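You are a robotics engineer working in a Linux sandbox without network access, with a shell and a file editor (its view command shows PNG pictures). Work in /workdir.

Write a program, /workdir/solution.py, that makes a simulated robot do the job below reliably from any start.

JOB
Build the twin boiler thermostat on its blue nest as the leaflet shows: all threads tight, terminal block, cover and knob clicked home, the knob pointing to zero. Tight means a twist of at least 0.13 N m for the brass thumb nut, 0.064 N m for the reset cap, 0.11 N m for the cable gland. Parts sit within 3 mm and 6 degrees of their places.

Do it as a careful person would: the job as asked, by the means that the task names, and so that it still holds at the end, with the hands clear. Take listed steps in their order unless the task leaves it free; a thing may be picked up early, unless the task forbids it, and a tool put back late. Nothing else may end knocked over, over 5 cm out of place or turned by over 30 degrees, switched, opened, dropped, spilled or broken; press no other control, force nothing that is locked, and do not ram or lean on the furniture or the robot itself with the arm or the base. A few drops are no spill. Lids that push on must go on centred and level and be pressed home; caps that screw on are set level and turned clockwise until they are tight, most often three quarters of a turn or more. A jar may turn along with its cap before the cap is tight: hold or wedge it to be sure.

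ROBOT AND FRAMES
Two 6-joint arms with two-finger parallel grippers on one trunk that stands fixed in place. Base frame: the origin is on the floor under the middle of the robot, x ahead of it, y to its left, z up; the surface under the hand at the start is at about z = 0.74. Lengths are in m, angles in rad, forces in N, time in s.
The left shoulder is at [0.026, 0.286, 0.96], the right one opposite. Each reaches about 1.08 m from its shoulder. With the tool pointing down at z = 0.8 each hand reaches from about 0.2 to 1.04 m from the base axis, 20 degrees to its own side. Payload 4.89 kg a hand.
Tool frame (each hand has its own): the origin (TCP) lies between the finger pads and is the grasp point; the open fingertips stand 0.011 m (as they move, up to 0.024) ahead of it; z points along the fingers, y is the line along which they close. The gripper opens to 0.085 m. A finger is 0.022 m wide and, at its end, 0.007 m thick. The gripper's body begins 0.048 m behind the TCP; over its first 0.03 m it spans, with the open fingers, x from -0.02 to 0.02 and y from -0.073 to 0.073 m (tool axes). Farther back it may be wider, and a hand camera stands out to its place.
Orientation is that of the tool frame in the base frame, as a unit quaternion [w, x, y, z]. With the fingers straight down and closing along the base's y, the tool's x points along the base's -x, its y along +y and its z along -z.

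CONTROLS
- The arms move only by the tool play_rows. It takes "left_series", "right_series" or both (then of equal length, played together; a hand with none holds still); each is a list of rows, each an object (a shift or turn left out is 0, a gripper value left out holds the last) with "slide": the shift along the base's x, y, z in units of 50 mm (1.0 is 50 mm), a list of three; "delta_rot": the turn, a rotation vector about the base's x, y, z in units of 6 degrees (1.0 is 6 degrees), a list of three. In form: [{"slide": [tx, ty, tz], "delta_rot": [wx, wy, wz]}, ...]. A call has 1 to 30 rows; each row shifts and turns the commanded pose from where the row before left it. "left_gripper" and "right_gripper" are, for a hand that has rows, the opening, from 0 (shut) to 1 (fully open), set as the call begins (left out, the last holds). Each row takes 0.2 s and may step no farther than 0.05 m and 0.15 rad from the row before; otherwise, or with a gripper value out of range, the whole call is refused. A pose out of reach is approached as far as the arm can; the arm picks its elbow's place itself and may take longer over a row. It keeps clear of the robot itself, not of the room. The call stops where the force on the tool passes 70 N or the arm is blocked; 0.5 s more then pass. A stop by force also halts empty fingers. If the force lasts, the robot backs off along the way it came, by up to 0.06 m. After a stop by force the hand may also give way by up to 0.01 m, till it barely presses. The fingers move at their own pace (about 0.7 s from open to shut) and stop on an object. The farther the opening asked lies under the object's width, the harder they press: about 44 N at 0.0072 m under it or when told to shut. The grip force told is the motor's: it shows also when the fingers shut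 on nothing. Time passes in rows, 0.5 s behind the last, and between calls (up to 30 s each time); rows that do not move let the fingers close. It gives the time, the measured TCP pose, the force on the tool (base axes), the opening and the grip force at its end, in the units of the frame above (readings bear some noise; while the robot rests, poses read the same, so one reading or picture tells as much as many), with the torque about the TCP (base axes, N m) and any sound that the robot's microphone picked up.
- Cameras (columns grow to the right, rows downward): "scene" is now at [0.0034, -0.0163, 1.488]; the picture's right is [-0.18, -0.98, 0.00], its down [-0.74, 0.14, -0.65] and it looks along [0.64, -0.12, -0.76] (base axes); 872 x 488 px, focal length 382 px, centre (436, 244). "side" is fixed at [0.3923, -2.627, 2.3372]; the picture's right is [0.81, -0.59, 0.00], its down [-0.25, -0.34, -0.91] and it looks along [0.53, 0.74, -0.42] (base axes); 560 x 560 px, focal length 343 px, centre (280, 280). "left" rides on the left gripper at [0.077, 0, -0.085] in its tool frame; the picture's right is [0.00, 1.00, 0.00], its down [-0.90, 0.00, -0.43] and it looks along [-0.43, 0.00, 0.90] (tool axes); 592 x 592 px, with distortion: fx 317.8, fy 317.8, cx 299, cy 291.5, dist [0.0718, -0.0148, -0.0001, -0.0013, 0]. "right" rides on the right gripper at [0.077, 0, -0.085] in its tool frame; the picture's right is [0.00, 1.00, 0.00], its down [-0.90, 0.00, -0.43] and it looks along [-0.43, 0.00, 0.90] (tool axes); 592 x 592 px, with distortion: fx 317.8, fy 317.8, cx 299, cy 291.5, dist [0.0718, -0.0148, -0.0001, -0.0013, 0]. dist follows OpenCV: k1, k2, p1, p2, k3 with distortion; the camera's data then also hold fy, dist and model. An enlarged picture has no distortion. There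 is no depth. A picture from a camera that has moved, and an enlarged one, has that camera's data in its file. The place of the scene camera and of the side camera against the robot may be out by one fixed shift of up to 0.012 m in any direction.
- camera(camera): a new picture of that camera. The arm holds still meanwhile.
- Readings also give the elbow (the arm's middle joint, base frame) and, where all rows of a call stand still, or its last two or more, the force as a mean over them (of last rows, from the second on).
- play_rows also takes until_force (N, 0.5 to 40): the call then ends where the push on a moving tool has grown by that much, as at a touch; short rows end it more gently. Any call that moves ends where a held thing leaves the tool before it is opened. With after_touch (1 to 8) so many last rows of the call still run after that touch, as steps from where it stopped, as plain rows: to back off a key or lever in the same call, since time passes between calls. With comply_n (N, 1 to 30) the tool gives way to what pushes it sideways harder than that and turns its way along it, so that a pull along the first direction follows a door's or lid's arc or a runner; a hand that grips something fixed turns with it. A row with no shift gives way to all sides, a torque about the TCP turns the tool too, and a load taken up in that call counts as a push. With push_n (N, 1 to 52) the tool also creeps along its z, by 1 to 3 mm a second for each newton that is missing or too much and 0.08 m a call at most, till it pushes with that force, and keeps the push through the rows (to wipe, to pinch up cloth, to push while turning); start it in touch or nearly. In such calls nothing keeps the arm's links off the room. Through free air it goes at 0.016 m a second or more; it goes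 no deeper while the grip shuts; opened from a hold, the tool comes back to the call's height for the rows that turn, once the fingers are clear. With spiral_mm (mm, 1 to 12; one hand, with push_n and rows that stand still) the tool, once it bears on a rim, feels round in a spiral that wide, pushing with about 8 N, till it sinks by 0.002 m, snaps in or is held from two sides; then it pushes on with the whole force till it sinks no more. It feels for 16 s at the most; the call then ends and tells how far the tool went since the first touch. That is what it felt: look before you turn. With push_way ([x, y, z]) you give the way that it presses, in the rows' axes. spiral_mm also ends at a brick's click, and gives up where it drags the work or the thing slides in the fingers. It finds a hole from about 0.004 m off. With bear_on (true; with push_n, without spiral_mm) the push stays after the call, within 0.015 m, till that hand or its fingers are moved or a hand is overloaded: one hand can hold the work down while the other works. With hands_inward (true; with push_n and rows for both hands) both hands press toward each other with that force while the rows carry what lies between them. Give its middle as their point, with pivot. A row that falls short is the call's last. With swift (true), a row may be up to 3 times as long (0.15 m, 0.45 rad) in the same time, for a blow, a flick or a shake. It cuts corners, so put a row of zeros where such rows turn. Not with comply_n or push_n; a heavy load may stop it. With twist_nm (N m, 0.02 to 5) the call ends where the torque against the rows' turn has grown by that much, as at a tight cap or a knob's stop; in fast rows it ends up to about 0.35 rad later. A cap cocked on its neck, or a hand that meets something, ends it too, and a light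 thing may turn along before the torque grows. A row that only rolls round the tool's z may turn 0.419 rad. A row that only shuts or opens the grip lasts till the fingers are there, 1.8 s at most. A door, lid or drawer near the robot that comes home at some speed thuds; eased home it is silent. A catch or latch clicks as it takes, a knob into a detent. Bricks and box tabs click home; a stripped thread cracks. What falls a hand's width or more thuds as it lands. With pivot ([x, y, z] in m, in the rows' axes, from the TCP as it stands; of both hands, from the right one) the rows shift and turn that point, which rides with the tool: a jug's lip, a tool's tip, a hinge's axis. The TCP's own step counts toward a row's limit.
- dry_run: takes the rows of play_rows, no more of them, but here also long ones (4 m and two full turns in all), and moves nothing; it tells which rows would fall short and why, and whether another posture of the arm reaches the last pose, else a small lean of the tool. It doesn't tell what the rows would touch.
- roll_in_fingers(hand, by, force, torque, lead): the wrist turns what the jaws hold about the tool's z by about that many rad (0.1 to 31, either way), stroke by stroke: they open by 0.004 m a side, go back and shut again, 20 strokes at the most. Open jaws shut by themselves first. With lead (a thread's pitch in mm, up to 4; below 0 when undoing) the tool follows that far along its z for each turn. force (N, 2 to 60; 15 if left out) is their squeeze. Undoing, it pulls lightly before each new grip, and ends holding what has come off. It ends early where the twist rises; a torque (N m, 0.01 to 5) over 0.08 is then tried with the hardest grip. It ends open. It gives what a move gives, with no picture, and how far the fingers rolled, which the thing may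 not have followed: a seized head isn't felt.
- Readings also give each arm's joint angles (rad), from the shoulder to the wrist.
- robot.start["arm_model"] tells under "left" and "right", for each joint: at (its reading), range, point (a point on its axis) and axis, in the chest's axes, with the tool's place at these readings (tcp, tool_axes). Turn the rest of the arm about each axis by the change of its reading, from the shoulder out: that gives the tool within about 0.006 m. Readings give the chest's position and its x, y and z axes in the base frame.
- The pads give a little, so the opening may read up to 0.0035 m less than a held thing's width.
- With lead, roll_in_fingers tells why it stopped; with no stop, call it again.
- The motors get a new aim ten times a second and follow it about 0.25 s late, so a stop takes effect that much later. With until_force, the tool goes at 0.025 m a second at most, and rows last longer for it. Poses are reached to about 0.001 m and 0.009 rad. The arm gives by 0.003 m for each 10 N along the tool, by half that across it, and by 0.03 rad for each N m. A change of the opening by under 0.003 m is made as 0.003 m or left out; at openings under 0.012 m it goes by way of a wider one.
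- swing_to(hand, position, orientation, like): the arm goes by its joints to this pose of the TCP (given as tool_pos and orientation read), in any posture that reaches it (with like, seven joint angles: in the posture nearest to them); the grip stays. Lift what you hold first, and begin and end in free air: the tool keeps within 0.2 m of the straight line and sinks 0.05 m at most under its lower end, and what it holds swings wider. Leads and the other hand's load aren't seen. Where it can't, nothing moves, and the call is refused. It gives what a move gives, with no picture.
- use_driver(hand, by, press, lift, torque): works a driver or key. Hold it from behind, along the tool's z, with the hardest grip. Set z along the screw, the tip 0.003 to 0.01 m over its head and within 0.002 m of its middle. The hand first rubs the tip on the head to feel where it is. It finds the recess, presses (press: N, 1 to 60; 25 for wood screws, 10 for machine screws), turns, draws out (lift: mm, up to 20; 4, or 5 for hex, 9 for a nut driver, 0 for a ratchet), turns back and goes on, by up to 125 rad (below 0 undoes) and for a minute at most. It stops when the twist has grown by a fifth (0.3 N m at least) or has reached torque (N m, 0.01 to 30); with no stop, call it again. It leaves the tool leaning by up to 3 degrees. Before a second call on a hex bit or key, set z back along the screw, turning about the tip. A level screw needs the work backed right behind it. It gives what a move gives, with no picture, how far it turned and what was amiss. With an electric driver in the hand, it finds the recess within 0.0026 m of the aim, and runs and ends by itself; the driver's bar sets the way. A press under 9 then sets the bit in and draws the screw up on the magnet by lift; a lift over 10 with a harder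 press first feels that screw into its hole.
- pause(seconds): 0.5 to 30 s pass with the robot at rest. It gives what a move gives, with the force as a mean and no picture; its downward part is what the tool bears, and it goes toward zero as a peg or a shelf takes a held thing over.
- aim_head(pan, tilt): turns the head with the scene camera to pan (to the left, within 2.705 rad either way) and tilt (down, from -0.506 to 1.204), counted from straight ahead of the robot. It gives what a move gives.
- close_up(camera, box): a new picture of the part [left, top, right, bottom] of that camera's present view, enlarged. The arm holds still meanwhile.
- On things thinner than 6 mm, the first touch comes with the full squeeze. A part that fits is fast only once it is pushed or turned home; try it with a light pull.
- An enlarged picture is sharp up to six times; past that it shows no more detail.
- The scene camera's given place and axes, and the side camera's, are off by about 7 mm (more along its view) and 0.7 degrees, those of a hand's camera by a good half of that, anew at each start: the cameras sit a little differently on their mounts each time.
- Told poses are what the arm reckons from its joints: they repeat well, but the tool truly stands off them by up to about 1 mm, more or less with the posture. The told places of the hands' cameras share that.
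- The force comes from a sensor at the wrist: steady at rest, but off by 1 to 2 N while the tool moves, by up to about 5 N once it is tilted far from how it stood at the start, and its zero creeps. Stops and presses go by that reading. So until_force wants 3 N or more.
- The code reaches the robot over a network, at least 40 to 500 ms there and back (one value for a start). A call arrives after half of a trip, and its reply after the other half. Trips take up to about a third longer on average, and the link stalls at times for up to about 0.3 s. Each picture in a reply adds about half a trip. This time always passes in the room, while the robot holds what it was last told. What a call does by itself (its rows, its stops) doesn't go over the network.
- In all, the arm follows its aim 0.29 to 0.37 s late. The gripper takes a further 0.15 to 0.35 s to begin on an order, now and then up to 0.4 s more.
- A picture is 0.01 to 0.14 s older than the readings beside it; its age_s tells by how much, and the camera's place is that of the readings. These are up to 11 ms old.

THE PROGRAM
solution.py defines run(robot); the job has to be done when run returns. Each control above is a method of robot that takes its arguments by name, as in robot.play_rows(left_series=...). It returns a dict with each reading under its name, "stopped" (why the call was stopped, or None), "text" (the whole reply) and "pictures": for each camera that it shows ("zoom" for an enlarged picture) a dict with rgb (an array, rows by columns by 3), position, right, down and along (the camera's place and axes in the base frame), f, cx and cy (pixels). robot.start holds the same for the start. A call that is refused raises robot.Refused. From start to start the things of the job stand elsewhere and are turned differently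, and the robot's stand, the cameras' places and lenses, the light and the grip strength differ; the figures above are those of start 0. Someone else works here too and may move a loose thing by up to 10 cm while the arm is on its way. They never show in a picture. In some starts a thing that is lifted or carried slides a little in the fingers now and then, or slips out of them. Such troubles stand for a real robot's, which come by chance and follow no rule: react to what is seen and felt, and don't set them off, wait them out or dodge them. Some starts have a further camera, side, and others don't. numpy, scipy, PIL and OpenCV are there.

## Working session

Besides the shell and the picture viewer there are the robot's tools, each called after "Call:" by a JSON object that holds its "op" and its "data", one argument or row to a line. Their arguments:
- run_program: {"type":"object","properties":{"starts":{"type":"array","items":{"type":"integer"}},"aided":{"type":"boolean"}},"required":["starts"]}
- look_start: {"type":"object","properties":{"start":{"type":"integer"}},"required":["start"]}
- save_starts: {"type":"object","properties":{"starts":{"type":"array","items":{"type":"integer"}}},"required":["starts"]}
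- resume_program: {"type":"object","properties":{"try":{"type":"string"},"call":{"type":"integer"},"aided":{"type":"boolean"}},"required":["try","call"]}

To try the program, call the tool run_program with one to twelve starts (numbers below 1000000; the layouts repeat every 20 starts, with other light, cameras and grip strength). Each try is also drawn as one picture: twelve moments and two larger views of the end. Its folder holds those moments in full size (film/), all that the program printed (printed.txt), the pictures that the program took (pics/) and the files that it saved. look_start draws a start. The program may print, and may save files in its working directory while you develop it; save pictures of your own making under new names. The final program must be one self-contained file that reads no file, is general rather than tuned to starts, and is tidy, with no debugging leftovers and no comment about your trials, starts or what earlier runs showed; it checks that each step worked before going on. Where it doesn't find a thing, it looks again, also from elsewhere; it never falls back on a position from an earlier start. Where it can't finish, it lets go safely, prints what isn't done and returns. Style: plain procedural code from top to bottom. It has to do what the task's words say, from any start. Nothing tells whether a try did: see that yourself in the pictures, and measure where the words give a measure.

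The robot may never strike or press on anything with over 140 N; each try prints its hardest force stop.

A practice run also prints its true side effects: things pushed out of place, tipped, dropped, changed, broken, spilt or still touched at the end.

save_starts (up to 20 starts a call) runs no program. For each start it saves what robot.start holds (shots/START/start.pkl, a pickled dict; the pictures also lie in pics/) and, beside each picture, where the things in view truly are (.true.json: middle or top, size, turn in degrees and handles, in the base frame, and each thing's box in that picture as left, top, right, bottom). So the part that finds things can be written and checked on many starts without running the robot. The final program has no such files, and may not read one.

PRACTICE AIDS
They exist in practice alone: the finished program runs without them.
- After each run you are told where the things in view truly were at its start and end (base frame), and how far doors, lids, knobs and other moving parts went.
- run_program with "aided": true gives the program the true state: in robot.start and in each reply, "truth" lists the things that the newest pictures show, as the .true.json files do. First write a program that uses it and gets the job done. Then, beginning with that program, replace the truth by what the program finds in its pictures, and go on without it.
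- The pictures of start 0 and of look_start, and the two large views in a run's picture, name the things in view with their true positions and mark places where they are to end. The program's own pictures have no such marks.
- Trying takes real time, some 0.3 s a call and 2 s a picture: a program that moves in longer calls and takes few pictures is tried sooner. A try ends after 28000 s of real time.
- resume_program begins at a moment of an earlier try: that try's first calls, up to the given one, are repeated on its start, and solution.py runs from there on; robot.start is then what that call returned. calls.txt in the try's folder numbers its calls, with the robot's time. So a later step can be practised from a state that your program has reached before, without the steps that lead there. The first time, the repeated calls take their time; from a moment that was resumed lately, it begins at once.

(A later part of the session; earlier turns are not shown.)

```bash
cd /workdir; wc -l src/*.py dev/*.py | tail -50; ls runs | tail -20; nproc; free -m
```

```text
   218 src/10_geometry.py
    85 src/20_models.py
    82 src/25_kinds.py
   165 src/30_edges.py
   324 src/40_arm.py
   329 src/50_find.py
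    89 src/55_bench.py
   312 src/60_plan.py
   206 src/65_look.py
   384 src/70_handle.py
    84 src/80_job.py
    37 dev/ba.py
     8 dev/cal.py
    10 dev/data.py
    25 dev/detect.py
    38 dev/env.py
    40 dev/exp1.py
   195 dev/harness.py
    38 dev/inhand.py
    82 dev/lib0.py
    18 dev/m1.py
    21 dev/m2.py
    79 dev/m3.py
     8 dev/m4.py
    19 dev/m5.py
    21 dev/main1.py
    77 dev/mock.py
     0 dev/none.py
    27 dev/noplan.py
    25 dev/ortho.py
     8 dev/ov.py
    13 dev/pairs.py
    79 dev/pfit.py
    54 dev/pfit2.py
    26 dev/plan_test.py
    17 dev/sheet.py
    20 dev/stock.py
     7 dev/sub.py
    11 dev/surv.py
    18 dev/topview.py
    15 dev/vw.py
    17 dev/why.py
     9 dev/world.py
  3340 total
010_start25
011_start20
012_start20
012_start25
013_start30
013_start31
013_start33
013_start34
013_start35
013_start37
013_start38
013_start39
014_start40
014_start41
014_start42
014_start43
014_start50
014_start52
014_start54
014_start55
2
               total        used        free      shared  buff/cache   available
Mem:            3984         359        3530          13         328        3625
Swap:              0           0           0
```

```bash
cd /workdir; cat src/70_handle.py
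```

```text
# ---------------------------------------------------------------- taking a part


def part_picture(hand, kind, pose, margin=6 * MM):
    return picture_of(hand, apply(pose, kind.model.corners), margin)


def picture_in_hand(part):
    """A picture of the held part, as taken in the frame of the tool."""
    view = part_picture(part.hand, part.kind, tool(part.hand) @ part.in_hand)
    return SimpleNamespace(**{**vars(view), 'told': CAMERA_MOUNT, 'blockers': [(view.blockers[0][0], np.eye(4))]})


def traced(part, view, others):
    """The held part's model with the edges that face this camera, and with those that the picture shows on it as well."""
    model, local = part.kind.model, inverse(eye_pose(view)) @ part.in_hand
    eye, tensor = inverse(local)[:3, 3], gradients(view.rgb, 1.5)
    own, skin = facing_edges(model, eye), model.skin[dot(model.normals, eye - model.skin) > 0]
    own = own[unblocked(view, model, part.in_hand, model.points[own], [])]
    samples = apply(local, skin[unblocked(view, model, part.in_hand, skin, others)])
    if min(len(samples), len(own)) < 20:
        return model
    strength = np.sqrt(tensor[..., 2])
    rows, columns = np.nonzero(strength > 10)
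    slope = np.arctan2(tensor[rows, columns, 1], tensor[rows, columns, 0]) / 2
    uv, normals = np.column_stack([columns, rows]), np.column_stack([np.cos(slope), np.sin(slope)])
    beside = [strength[tuple(np.clip(np.round(uv + side * normals), 0, len(strength) - 1).astype(int).T[::-1])] for side in (-1, 1)]
    distance, nearest = cKDTree(pixels(view, samples)).query(uv)
    depth = samples[nearest, 2:]
    points, lengths = apply(inverse(local), np.column_stack([(uv - view.centre) / view.f, np.ones(len(uv))]) * depth), depth[:, 0] / view.f
    keep = np.flatnonzero((strength[rows, columns] >= np.maximum(*beside)) & (distance * lengths < 0.9 * model.step)
                          & (np.abs(apply(part.in_hand, points)[:, 1]) < (part.width / 2 - 1) * MM))
    stride = len(keep) // 600 + 1
    keep = keep[::stride]
    points = np.concatenate([model.points[own], points[keep]])
    return SimpleNamespace(**{
        **vars(model), 'points': points, 'faces': np.tile(unit(eye - points)[:, None], (1, 2, 1)), 'sharp': np.ones(len(points), bool),
        'tangents': np.concatenate([model.tangents[own], np.cross(UP, normals[keep] @ np.eye(2, 3)) @ local[:3, :3]]),
        'weights': np.concatenate([model.weights[own], stride * lengths[keep] / model.step]), 'radii': 0 * model.radii, 'templates': {}})


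def holding(part):
    return -4 < finger_gap(part.hand) - part.width < 1.5


def slid_poses(part, view, pads, sideways):
    """The held part's pose as it was, and those that the picture suggests if it has sunk along the z of pads or swung about its y."""
    arm = np.linalg.norm(apply(part.in_hand, part.kind.model.corners) - pads[:3, 3], axis=1).max()
    pitches, chosen = 8 * np.sinh(np.arange(-14, 15) / 8) * np.clip(MM / arm, 0.012, 0.04), [part.in_hand]
    poses = [pads @ frame(turn([0, pitch, 0]), (side * MM, 0, fall * MM)) @ inverse(pads) @ part.in_hand
             for pitch in pitches for fall in range(-4, 9) for side in range(-sideways, sideways + 1)]
    for pose in ranked(part.trace, poses, [view], 0.7 * MM)[:60]:
        if len(chosen) < 4 and all(apart(part.kind, pose, other) > 1.2 * MM for other in chosen):
            chosen.append(pose)
    return chosen


def look_in_hand(part):
    """Measure where the held part now sits between the fingers. Tells whether it was found there."""
    if not holding(part):
        return False
    view, fits = picture_in_hand(part), []
    pads = frame(aligning(UP, -(view.tool[2, :3] + part.traced_at[2, :3]) * [1, 0, 1]), (0, 0, (fingertip(part.width) - 3) * MM))
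    sideways = min(round(3 * angle(view.tool[2, :3], part.traced_at[2, :3])), 2)
    spread = [(0.15 + 0.3 * sideways) * MM, 0.4 * MM, MM, 0.01, 0.03, 0.01]
    for pose in slid_poses(part, view, pads, sideways):
        motion, score = fit_group([(part.trace, pose)], pads, [view], (1.4 if fits else 0.7) * MM, spread)
        change = inverse(pads) @ motion @ pose @ inverse(part.in_hand) @ pads
        unlikely = np.abs(change[:3, 3]) @ [14, 4, 4] + 0.25 * abs(change[0, 2])
        fits.append(((0.92 if fits else 1) * score - unlikely, score, motion @ pose))
    _, score, pose = max(fits, key=lambda fit: fit[0])
    if score > 0.28 and apart(part.kind, pose, part.in_hand) > 0.6 * MM:
        part.in_hand = pose
        part.trace, part.traced_at = traced(part, view, []), view.tool
    return score > 0.28


def feel_to(hand, goal, force=6.0, step=0.005):
    """Go straight to goal unless something is met. Tells whether nothing was."""
    return move(hand, goal, step, until_force=force)


def withdraw(hand, way, distance, first=0.0):
    """Back a hand away, slowly at first unless a longer first step is given."""
    start = tool(hand)
    steps = np.concatenate([[0.003, 0.008, 0.017], np.arange(0.03, distance, 0.02), [distance]])
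    return play(hand, [shifted(start, way * k) for k in steps[(steps >= first) & (steps <= distance)]])


def close_in(part, plan, grip, views):
    """Bring the open fingers around a part, with a last look on the way, and close them. Tells whether they hold it."""
    hand, back, before = plan.hand, -plan.take[:3, 2], part.pose
    if not move(hand, shifted(before @ grip, back * 0.05), 0.025) or not feel_to(hand, shifted(before @ grip, back * 0.015)):
        return False
    last = part_picture(hand, part.kind, part.pose)
    if not relocate(part, [last], 1.4 * MM, 0.33) or not relocate(part, [*views, last], 1.4 * MM, 0.33):
        return False
    if not feel_to(hand, part.pose @ grip, step=0.004):
        return False
    set_gap(hand, 0)
    return holding(part)


def take(part, plan):
    """Look at a part, grip it as planned and lift it. Tells whether it is in the hand."""
    kind, hand, gap, back = part.kind, plan.hand, plan.width + 6, -plan.take[:3, 2]
    grip, planned, part.hand, part.width = inverse(part.pose) @ plan.take, part.pose, hand, plan.width
    entry = clear_pose(hand, plan.take, back, gap, 0.06)
    if entry is None or not travel(hand, entry, gap):
        part.shunned.append((hand, plan.take))
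        return False
    views = [part_picture(hand, kind, part.pose, 10 * MM)]
    if not relocate(part, views, 3 * MM, 0.35 if part.misses else 0.45, roam=True):
        lose(part)
        return False
    if apart(kind, planned, part.pose) > 3 * MM:
        return False
    if not close_in(part, plan, grip, views):
        set_gap(hand, gap)
        withdraw(hand, back, max((entry - tool(hand))[:3, 3] @ back, 0.02))
        part.shunned.append((hand, plan.take))
        lose(part)
        return False
    cell.held, part.in_hand = part, inverse(tool(hand)) @ part.pose
    part.shunned, part.misses, part.stuck, part.touched = [], 0, 0, cell.reading['t']
    view = picture_in_hand(part)
    part.in_hand, _ = refit(kind, part.in_hand, [view], 2.5 * MM, [0.0005, 0.002, 0.0002, 0.01, 0.01, 0.05])
    part.trace = traced(part, view, [(model, inverse(view.tool) @ pose) for model, pose in obstacles()])
    part.traced_at, part.gripped = view.tool, part.in_hand
    return withdraw(hand, plan.way, 0.07 if plan.way[2] > 0.99 else 0.12)


def push_clear(part):
    """Push a part along the bench, out of a place where it can't be gripped."""
    plan = plan_push(part, obstacles(part))
    if plan and travel(plan.hand, plan.entry, 4):
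        if feel_to(plan.hand, plan.start):
            feel_to(plan.hand, shifted(plan.start, plan.shift), 10)
            part.pose = shifted(part.pose, plan.shift)
        withdraw(plan.hand, -plan.start[:3, 2], np.linalg.norm((plan.entry - plan.start)[:3, 3]))


# ---------------------------------------------------------------- making a part fast

ROLL_LIMIT = 2.85


def wrist_roll(hand):
    return posture(hand, tool(hand)[None])[0][0, 5]


def wrist_twist(hand):
    """The torque against a clockwise turn about the tool's z."""
    return -tool(hand)[:3, 2] @ cell.reading[hand + '_wrist_torque']


def spin(hand, by, rest=0, **options):
    """Roll the tool about its z, then let it rest for so many rows. Gives the turns that it made."""
    start, before, count = tool(hand), wrist_roll(hand), int(abs(by) / 0.41) + 1
    play(hand, [start @ at(yaw=by * min(k + 1, count) / count) for k in range(count + rest)], **options)
    return (wrist_roll(hand) - before) / (2 * np.pi)


def regrip(part, roll, place):
    """Open the fingers, roll them round the part and grip it again with the tool at place. Gives the twist while open."""
    hand = part.hand
    set_gap(hand, part.width + 5.5)
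    spin(hand, roll - wrist_roll(hand))
    idle = wrist_twist(hand)
    play(hand, [frame(tool(hand)[:3, :3], place)] * 3, part.width - 8)
    return idle


def tighten(part, place, least):
    """Turn the part on in small steps until the twist is well over least, unless it turns freely. Gives the highest twist."""
    idle, highest = regrip(part, min(wrist_roll(part.hand), 1.0), place), 0.0
    for step in range(26):
        spin(part.hand, 0.06, rest=2)
        highest = max(highest, wrist_twist(part.hand) - idle)
        if highest > least + 0.045 or step > 7 and highest < 0.05:
            break
    return highest


def screw_down(part):
    """Turn the held part down its thread, stroke by stroke, and tighten it. If that fails, take it off again and say so."""
    hand, (turns, pitch, least) = part.hand, THREADS[part.kind.name]
    start, turned = tool(hand)[:3, 3], 0.0
    for _ in range(2 * turns + 2):
        turned += spin(hand, ROLL_LIMIT - wrist_roll(hand), twist_nm=0.09)
        place = start - min(turned, turns) * pitch * MM * UP
        if cell.reading['stopped'] or turned > turns:
            highest = tighten(part, place - 1.5 * MM * UP * (part.kind.name == 'nut'), least)
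            if highest > 0.6 * least and turned > 0.6 * turns:
                highest = highest if highest > 1.1 * least else tighten(part, place - 2.5 * MM * UP, least)
                cell.doubts += [f'a {part.kind.name} took a twist of only {highest:.3f} N m'] * int(highest < least)
                return True
            if highest > least:
                break
        regrip(part, -ROLL_LIMIT, place)
        if not holding(part):
            return False
    order('roll_in_fingers', hand=hand, by=-min(2 * np.pi * (turned + 1), 31), force=40, lead=-pitch)
    set_gap(hand, 0)
    return False


def clicked():
    return any('snap' in sound or 'click' in sound for sound in cell.sounds)


def press_on(part, place):
    """Press on top of a part that is not held, with the fingers shut."""
    hand, top = part.hand, part.pose[2, 3] + (71.2 * MM if part.kind.name == 'cover' else part.kind.model.high[2])
    touch = frame(tool(hand)[:3, :3], (*place[:2], top + fingertip(0) * MM))
    if travel(hand, shifted(touch, 0.03 * UP), 0) and not feel_to(hand, shifted(touch, -0.004 * UP), step=0.004):
        play(hand, [tool(hand)] * 12, push_n=50)
    withdraw(hand, UP, 0.07, 0.03)


# ---------------------------------------------------------------- putting a part down


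def base_picture(hand, part, wanted):
    """A picture of what lies around the place where a part is wanted."""
    reach = 0.8 * min(part.kind.model.radius + 0.04, 0.1)
    corners = reach * np.array(list(product((-1, 1), (-1, 1), (0,)))) @ cell.nest[:3, :3].T
    return picture_of(hand, apply(wanted, part.kind.model.middle) + corners, 0.01)


def lookout(part, wanted, things):
    """A pose above the place where the held part is wanted from which the camera sees past the part."""
    points = points_near(things, wanted[:3, 3], part.kind.model.radius + 0.03)[::20]
    for side in (0, 0.05, -0.05, 0.09, -0.09, 0.13, -0.13, 0):
        pose = clear_pose(part.hand, wanted @ inverse(part.in_hand) @ frame(pos=(0, side, 0)), UP, part.width)
        if pose is not None:
            back = inverse(pose @ part.in_hand)
            if not len(points) or hidden(part.kind.model, apply(back, points), apply(back @ pose, CAMERA_MOUNT[:3, 3])).mean() < 0.3:
                break
    return pose


def hover_height(model, pose, things):
    """How far above this pose a part is still 5 mm from the things that it goes onto."""
    points = points_near(things, apply(pose, model.middle), model.radius + 0.1)
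    for height in np.arange(0.1, 0.008, -0.001):
        if clearance(model, apply(inverse(shifted(pose, height * UP)), points), 6 * MM).min(initial=1) < 5 * MM:
            return height + MM
    return 0.008


def sits_askew(part, plan):
    """Whether the held part has slid so far between the fingers that it is better gripped anew than put as planned."""
    goal, swung = plan.wanted @ inverse(part.in_hand), angle(part.in_hand[:3, 2], part.gripped[:3, 2])
    slide, points = apart(part.kind, part.in_hand, part.gripped), points_near(obstacles(), goal[:3, 3], 0.2)
    if not plan.target.base or slide < MM or part.slides > 2:
        return False
    if plan.target.seat and (part.kind.name in THREADS or part.kind.name in CLICKS):
        return slide > 1.5 * MM or swung > 0.04
    return swung > 0.11 or room_for_gripper(goal[None], part.width + 6, part.width + 3, points)[0] < 0.3


def bring(part, plan):
    """Carry the held part to just above its place and line it up. Gives the pose that it is to have there, or None."""
    hand, wanted, things = part.hand, plan.wanted, base_things(plan.target.base)
    pose = lookout(part, wanted, things)
    if pose is None or not travel(hand, pose):
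        return None
    views, height = [], hover_height(part.kind.model, wanted, things)
    for closer in (True, False):
        if not look_in_hand(part):
            return None
        if sits_askew(part, plan):
            part.slides += 1
            return None
        if things:
            views.append(base_picture(hand, part, wanted))
            motion, score = fit_group(things, frame(pos=plan.wanted[:3, 3]), views, 2.5 * MM, [0.002, 0.002, 0.0001, 0.0005, 0.0005, 0.01])
            wanted = motion @ plan.wanted
            if plan.target.seat and score < 0.2:
                return None
        goal = shifted(wanted @ inverse(part.in_hand), height * UP)
        if closer and not (travel(hand, shifted(goal, 0.015 * UP)) and feel_to(hand, goal)):
            return None
    return wanted if move(hand, goal) else None


def height_over(part, wanted):
    return (tool(part.hand)[2, 3] - (wanted @ inverse(part.in_hand))[2, 3]) / MM


def insert(part, wanted, plan):
    """Let the held part down into its place, feeling for the way in if it catches. Tells whether it went in."""
    hand, name = part.hand, part.kind.name if plan.target.seat else None
    proud = THREADS[name][0] * THREADS[name][1] if name in THREADS else CLICKS.get(name, 0)
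    caught, jammed = (1.7, 5) if name in THREADS else (1.3, 1.6) if name == 'bezel' else (2.2, 2.5)
    feel_to(hand, shifted(wanted @ inverse(part.in_hand), -(0.007 + plan.target.drop) * UP), 8 if plan.target.base else 4, 0.0035)
    if not plan.target.base or not holding(part):
        return holding(part) and height_over(part, wanted) < 6
    if height_over(part, wanted) > proud + caught or part.jams:
        play(hand, [tool(hand)] * 3, push_n=10, spiral_mm=4, push_way=[0, 0, -1])
    return holding(part) and (-4 - plan.target.drop / MM < height_over(part, wanted) < proud + jammed or name in CLICKS and clicked())


def let_go(part):
    """Open the fingers and draw them away from the part."""
    hand, pressing = part.hand, abs(cell.reading[part.hand + '_ft_force'][2]) > 6
    part.pose, cell.held = tool(hand) @ part.in_hand, None
    set_gap(hand, part.width + 6)
    withdraw(hand, -tool(hand)[:3, 2], 0.07, 0.03 if pressing else 0)


def stayed(part, wanted, exactly):
    """Look whether a part that was let go lies where it was wanted: exactly, or else thereabouts."""
    for again in (False, True):
        part.pose = wanted
        views = pictures_around(apply(wanted, part.kind.model.middle), max(part.kind.model.radius, 0.05)) if again \
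            else [part_picture(part.hand, part.kind, wanted, (10 if exactly else 20) * MM)]
        if relocate(part, views, 3 * MM, 0.33 if again and exactly else 0.45, roam=not exactly) \
                and not (exactly and apart(part.kind, part.pose, wanted) > (3 + again) * MM):
            return True
    return False


def put(part, plan):
    """Set the held part down as planned, make it fast if this is its seat, and look whether it stayed there."""
    hand, name = part.hand, part.kind.name if plan.target.seat else None
    for _ in range(2):
        wanted, cell.sounds = bring(part, plan), []
        if wanted is None:
            return False
        if insert(part, wanted, plan):
            break
        part.jams += 1
        withdraw(hand, UP, 0.03 + max(part.kind.model.high[2], 0.01))
    else:
        return False
    if name in THREADS and not screw_down(part):
        part.jams += 1
        withdraw(hand, UP, 0.05)
        return False
    if name in CLICKS:
        play(hand, [tool(hand)] * 10, push_n=35)
    let_go(part)
    if name in CLICKS and not clicked():
        press_on(part, apply(wanted, [-12 * MM * (name == 'cover'), 0, 0]))
    fast = name in THREADS or name in CLICKS and clicked()
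    if not stayed(part, shifted(wanted, -plan.target.drop * UP), plan.target.base is not None):
        if not fast:
            part.tumbled = True
            lose(part)
            return False
        cell.doubts.append(f'the {name} is fast, but was not seen in its place')
    if name in CLICKS and not fast:
        part.presses += 1
        if part.presses < 3:
            return False
        cell.doubts.append(f'the {name} was not heard to click')
    if plan.target.seat:
        part.pose, part.seated = plan.wanted, True
    return True


def set_aside(part):
    """Free the hand of a part that could not be put where it was wanted, or note that it has fallen."""
    hand = part.hand
    set_gap(hand, 0)
    plan = holding(part) and plan_for_held(part, obstacles())
    if plan:
        put(part, plan)
    if cell.held is None:
        return
    if finger_gap(hand) > 2:
        for spot in free_spots(obstacles()):
            goal = frame(tool(hand)[:3, :3], spot)
            above = clear_pose(hand, goal, UP, part.width)
            if above is not None and travel(hand, above):
                feel_to(hand, goal, 5)
                break
    let_go(part)
    part.tumbled = True
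    lose(part)
```

```bash
cd /workdir; cat src/65_look.py src/80_job.py
```

```text
# ---------------------------------------------------------------- keeping track of the parts

OUTLOOKS = {0: [(x, 20) for x in (-400, -150, 100, 350)], 90: [(x, -40) for x in (330, 0, -350)],
            180: [(x, 20) for x in (-400, -150, 100, 350)]}
UPSIDE_DOWN = np.array([np.pi, 0, 0])


def new_part(kind):
    """last: where it was, while its pose is unknown. shunned: grasps that failed. touched: when it was last handled."""
    return SimpleNamespace(kind=kind, pose=None, last=None, seated=False, tumbled=False, shunned=[],
                           misses=0, stuck=0, slides=0, jams=0, presses=0, touched=0.0)


def loose_parts():
    return [part for part in cell.parts if part.pose is not None and not part.seated]


def lose(part):
    """Give up on where a part was thought to be."""
    part.last, part.pose = part.pose, None
    part.misses += 1


def refit(kind, pose, views, reach, spread, others=()):
    """As fit_pose, but a round part keeps its roll."""
    new, score = fit_pose(kind.model, pose, views, reach, spread, others)
    return (frame(aligning(pose[:3, 2], new[:3, 2]) @ pose[:3, :3], new[:3, 3]) if kind.round else new), score


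def settled(kind, pose):
    """The pose set exactly on one of the part's flat sides if it stands that way on the bench, and whether it does."""
    up = max(np.eye(3), key=lambda axis: abs(axis @ pose[2, :3]))
    up = pose[:3, :3] @ up * np.sign(up @ pose[2, :3])
    on_bench = apply(pose, kind.model.corners)[:, 2].min() < cell.table + 1.8 * MM
    if not on_bench or angle(up, UP) > min(0.1, 1.2 * MM / kind.model.radius) or kind.round and abs(pose[2, 2]) < 0.9:
        return pose, False
    pivot = frame(pos=apply(pose, kind.model.middle))
    pose = pivot @ frame(aligning(up, UP)) @ inverse(pivot) @ pose
    return shifted(pose, (cell.table - apply(pose, kind.model.corners)[:, 2].min()) * UP), True


def fitted(part, pose, views, reach):
    """How well the pictures bear out that a part lies about like this, and its pose as refined on them."""
    kind, others = part.kind, obstacles(part)
    pose, flat = settled(kind, pose)
    height, tilt = 0.0001 if flat or base_of(part) else 0.001, 0.002 if flat else 0.04
    pose, score = refit(kind, pose, views, reach, [0.003, 0.003, height, tilt, tilt, 0.08], others)
    likely = (score > 0.6 or colour_score(kind, pose, views, others) > 0.15) and not known_already(kind, pose, others)
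    return score * likely, pose


def nudged(part, views):
    """The pose that suits the pictures best, of those that a part has after it was pushed or has rolled a little."""
    model, middle = part.kind.model, frame(pos=apply(part.pose, part.kind.model.middle))
    step, views = np.clip(model.radius / 12, MM, 2 * MM), [unexplained(view, obstacles(part)) for view in views]
    poses = [middle @ at(yaw=k * 1.5 * step / model.radius) @ inverse(middle) @ part.pose for k in range(-10, 11)]
    return ranked(model, poses, views, step, square_of_shifts(0.02, step))[0]


def relocate(part, views, reach, least, roam=False):
    """Fit a part to new pictures where it was last seen; with roam, also flipped or a little way off. Tells whether it is there."""
    best, pose = fitted(part, part.pose, views, reach)
    flips = [*part.kind.flips[1:] * (not part.kind.round), *[UPSIDE_DOWN] * part.tumbled]
    guesses = [flipped(part.kind, part.pose, flip) for flip in flips if flip.any()] if roam else []
    for guess in guesses + ([nudged(part, views)] if roam and best < 0.62 else []):
        score, other = fitted(part, guess, views, reach)
        if score - 0.07 > best:
            best, pose = score - 0.07, other
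    if best > least:
        part.pose = pose
    return best > least


def outlook(hand, target, distance, heading, slant=32):
    """A viewpoint onto target, with the heading against the nest's x; angles in degrees."""
    heading = np.arctan2(cell.nest[1, 0], cell.nest[0, 0]) + np.radians(heading)
    return good_viewpoint(hand, target, distance, heading, np.radians(slant))


def nearest_hands(place):
    return sorted(SIDE, key=lambda hand: np.linalg.norm(place - arm_base(hand)) - 0.15 * (hand == cell.working))


def bench_pictures():
    """Pictures of the whole bench from three directions, new ones each time, and closer ones of the nest."""
    views, swing, cell.looks = [], (0, 35, -35, 18, -18)[cell.looks % 5], cell.looks + 1
    for hand, (heading, places) in product(SIDE, OUTLOOKS.items()):
        for x, y in places:
            poses = {other: outlook(other, (cell.nest @ at(x + swing, y))[:3, 3], 0.385, heading + swing) for other in SIDE}
            able = [other for other in list(SIDE)[::1 if x < 0 else -1] if poses[other] is not None]
            if able[:1] == [hand] and travel(hand, poses[hand], FULL_GAP):
                views += [hand_picture(hand, column, 206, 158) for column in (158, 434)]
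        for model, place in (cell.fixtures['nest'], cell.fixtures['rack']):
            pose = outlook(hand, apply(place, model.middle), 0.27, heading + swing, 35)
            if pose is not None and travel(hand, pose, FULL_GAP):
                views.append(picture_of(hand, apply(place, model.corners), 0.015))
                break
    return views


def pictures_around(place, radius):
    """Pictures of a part of the bench from three or four directions, new ones each time."""
    views, headings, cell.looks = [], [37 * cell.looks + turned for turned in (0, 90, 180, 270)], cell.looks + 1
    for hand in nearest_hands(place):
        poses = {heading: outlook(hand, place, 0.19 + 0.9 * radius, heading) for heading in headings if len(views) < 3}
        poses = [(posture(hand, pose[None])[0][0, 5], heading, pose) for heading, pose in poses.items() if pose is not None]
        for _, heading, pose in sorted(poses, key=lambda entry: entry[0]):
            if travel(hand, pose, FULL_GAP):
                views.append(picture_of(hand, [place], 1.1 * radius))
                headings.remove(heading)
    return views


def take_stock(views, low, high, wanted=None):
    """Check the loose parts that these pictures show well, and search a part of the bench for the missing ones."""
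    for part in loose_parts():
        model, others = part.kind.model, obstacles(part)
        near = [view for view in views_of(model, part.pose, views)
                if len(sampled_skin(view, model, part.pose, others)[0]) > 0.2 * min(len(model.skin), 1000)]
        if len(near) > 1 and not relocate(part, near, 3 * MM, 0.33):
            lose(part)
    for part in 2 * cell.parts:
        if part.pose is None and part is not wanted:
            fit = search(part.kind, views, low, high, obstacles())
            if fit:
                part.pose, part.last = fit.pose, None


def likely_poses(part):
    """Where a lost part may well be: in one of its holders, in the seat that is next, or where it was last."""
    name, seat = STEPS[sum(other.seated for other in cell.parts)]
    return [cell.fixtures[holder][1] @ place for holder, place in part.kind.holders] \
        + [cell.nest @ ON_NEST @ seat] * (name == part.kind.name) + [part.last] * (part.last is not None)


def look_for(part):
    """Look again for a part, however it lies: around where it was last, then over the whole bench."""
    kind, fits = part.kind, []
    for doubt, radius in zip((0, 0.04, 0.08), (0.13, 0.24, None) if part.last is not None and part.misses < 4 else (None,)):
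        if radius:
            place = apply(part.last, kind.model.middle) * [1, 1, 0] + (cell.table + 0.02) * UP
            views, middle = pictures_around(place, radius), apply(inverse(cell.nest), place)[:2]
            low, high = np.maximum(middle - radius, WHOLE_BENCH[0]), np.minimum(middle + radius, WHOLE_BENCH[1])
        else:
            views, (low, high) = bench_pictures(), WHOLE_BENCH
        take_stock(views, low, high, part)
        for pose in likely_poses(part):
            fit = len(views_of(kind.model, pose, views)) > 1 and judged(kind, pose, views, obstacles(), 4 * MM, np.inf)
            fits += [(fit.score - doubt, fit)] if fit and fit.score and fit.edges > 0.42 else []
        for anyhow in (False, True):
            if not any(fit.edges > 0.62 for _, fit in fits) or part.tumbled:
                fit = search(kind, views, low, high, obstacles(), anyhow)
                fits += [(fit.score - doubt - 0.05 * anyhow, fit)] if fit else []
        if any(fit.edges > 0.47 for _, fit in fits):
            break
    part.pose, part.last = max(fits, key=lambda entry: entry[0])[1].pose if fits else None, None


def sight_nest():
    """Find the nest roughly with the head's camera, then with a hand's. Gives the head's picture, or None."""
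    for pan in (None, 0, 0.5, -0.5):
        if pan is not None:
            travel('left', park_pose('left'))
            order('aim_head', pan=pan, tilt=0.85)
            order('camera', camera='scene')
        scene = make_view(cell.reading['pictures']['scene'], 'scene')
        nest = find_nest(scene)
        if nest is None:
            continue
        set_nest(nest)
        for hand, heading in product(nearest_hands(nest[:3, 3]), (90, 45, 135)):
            pose = outlook(hand, nest[:3, 3], 0.45, heading)
            seen = find_nest(hand_picture(hand, 296, 200, 200)) if pose is not None and travel(hand, pose, FULL_GAP) else None
            if seen is not None and angle(seen[:3, 0], nest[:3, 0]) < 0.3 and np.linalg.norm((seen - nest)[:3, 3]) < 0.08:
                set_nest(seen)
                return scene
    return None


def survey_bench():
    """Find the nest, calibrate the hands' cameras on it, and find the leaflet and the parts. Tells whether that worked."""
    scene, views = sight_nest(), []
    if scene is None:
        return False
    for _ in range(3):
        views += bench_pictures()
        nests, bends, scores = zip(*[calibrate(hand, [view for view in views if view.camera == hand]) for hand in SIDE])
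        if min(scores) > 0.35:
            break
    else:
        return False
    mean = (nests[0] + nests[1]) / 2
    set_nest(frame(turn(UP * np.arctan2(mean[1, 0], mean[0, 0])), (*mean[:2, 3], cell.table)))
    for hand, seen, bend in zip(SIDE, nests, bends):
        cell.bend[hand], cell.offset[hand] = bend, cell.nest[:3, 3] - seen[:3, 3]
        cell.drift[hand] = cell.drift[hand] + cell.offset[hand]
        own = [view for view in views if view.camera == hand]
        for view in own:
            view.told = shifted(view.told, cell.offset[hand])
        balance(hand, own)
    cell.walls = [(LEAFLET, find_leaflet([*views, scene])), (BACK_PANEL, cell.nest)]
    cell.parts = [new_part(kind) for kind in KINDS.values() for name, _ in STEPS if name == kind.name]
    take_stock(views, *WHOLE_BENCH)
    return True


# ---------------------------------------------------------------- the job


def move_away(part, place):
    """A move that takes a part into a holder, or else onto the bench away from place; or None."""
    things = obstacles(part)
    stops = [stop for stop in resting_stops(part.kind, things) if np.linalg.norm((stop.pose[:3, 3] - place)[:2]) > 0.14]
    for goals in ([stop for stop in stops if stop.base], [stop for stop in stops if not stop.base]):
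        plan = plan_move(part, goals, things) if goals else None
        if plan:
            return plan
    return None


def next_move(parts, seat):
    """The part to move next, and how: first what lies on the nest, then one of these parts, else what hems them in."""
    for other in loose_parts():
        plan = not any(other is part for part in parts[:1]) and on_nest(other) and move_away(other, cell.nest[:3, 3])
        if plan:
            return other, plan
    for part in parts:
        plan = plan_move(part, [stop_at(seat, 'nest', True)], obstacles(part))
        if plan:
            return part, plan
    points = apply(parts[0].pose, parts[0].kind.model.cloud[::5])
    others = [other for other in loose_parts() if other is not parts[0]]
    gaps = [clearance(other.kind.model, apply(inverse(other.pose), points), 0.07).min() for other in others]
    for i in np.argsort(gaps)[:np.sum(np.array(gaps) < 0.07)]:
        plan = move_away(others[i], points.mean(axis=0))
        if plan:
            return others[i], plan
    return None, None


def build_in(kind, seat):
    """Do one step of the leaflet. Tells whether a part of this kind now sits in that seat."""
    wanted, searches = [part for part in cell.parts if part.kind is kind and not part.seated], 0
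    for _ in range(24):
        for part in cell.parts:
            if part.pose is None and part.last is not None:
                look_for(part)
        parts = sorted([part for part in wanted if part.pose is not None], key=lambda part: (base_of(part) is None, -part.touched))
        for part in parts if kind.name not in THREADS and kind.name not in CLICKS else ():
            if apart(kind, part.pose, seat) < 2 * MM:
                part.pose, part.seated = seat, True
                return True
        part, plan = next_move(parts, seat) if parts else (None, None)
        if plan is None:
            searches += 1
            if searches > 6:
                return False
            if parts:
                if parts[0].stuck:
                    push_clear(parts[0])
                parts[0].stuck = min(parts[0].stuck + 1, 2)
                lose(parts[0])
            look_for((parts or wanted)[0])
        elif take(part, plan) and put(part, plan) and part.seated:
            return True
        if cell.held is not None:
            set_aside(cell.held)
    return False


def run(robot):
    cell.robot, cell.reading, done = robot, dict(robot.start), 0
    try:
        if not survey_bench():
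            print('The nest was not found.')
        while cell.parts and done < len(STEPS) and build_in(KINDS[STEPS[done][0]], cell.nest @ ON_NEST @ STEPS[done][1]):
            done += 1
    except robot.Refused as refusal:
        print('The robot refused a call:', refusal)
        if cell.held is not None:
            set_aside(cell.held)
    travel(cell.working, park_pose(cell.working))
    if done < len(STEPS):
        print('Not done:', ', '.join(name for name, _ in STEPS[done:]))
    for doubt in cell.doubts:
        print('Not sure to be done:', doubt)
    if done == len(STEPS) and not cell.doubts:
        print('The thermostat is built.')
```

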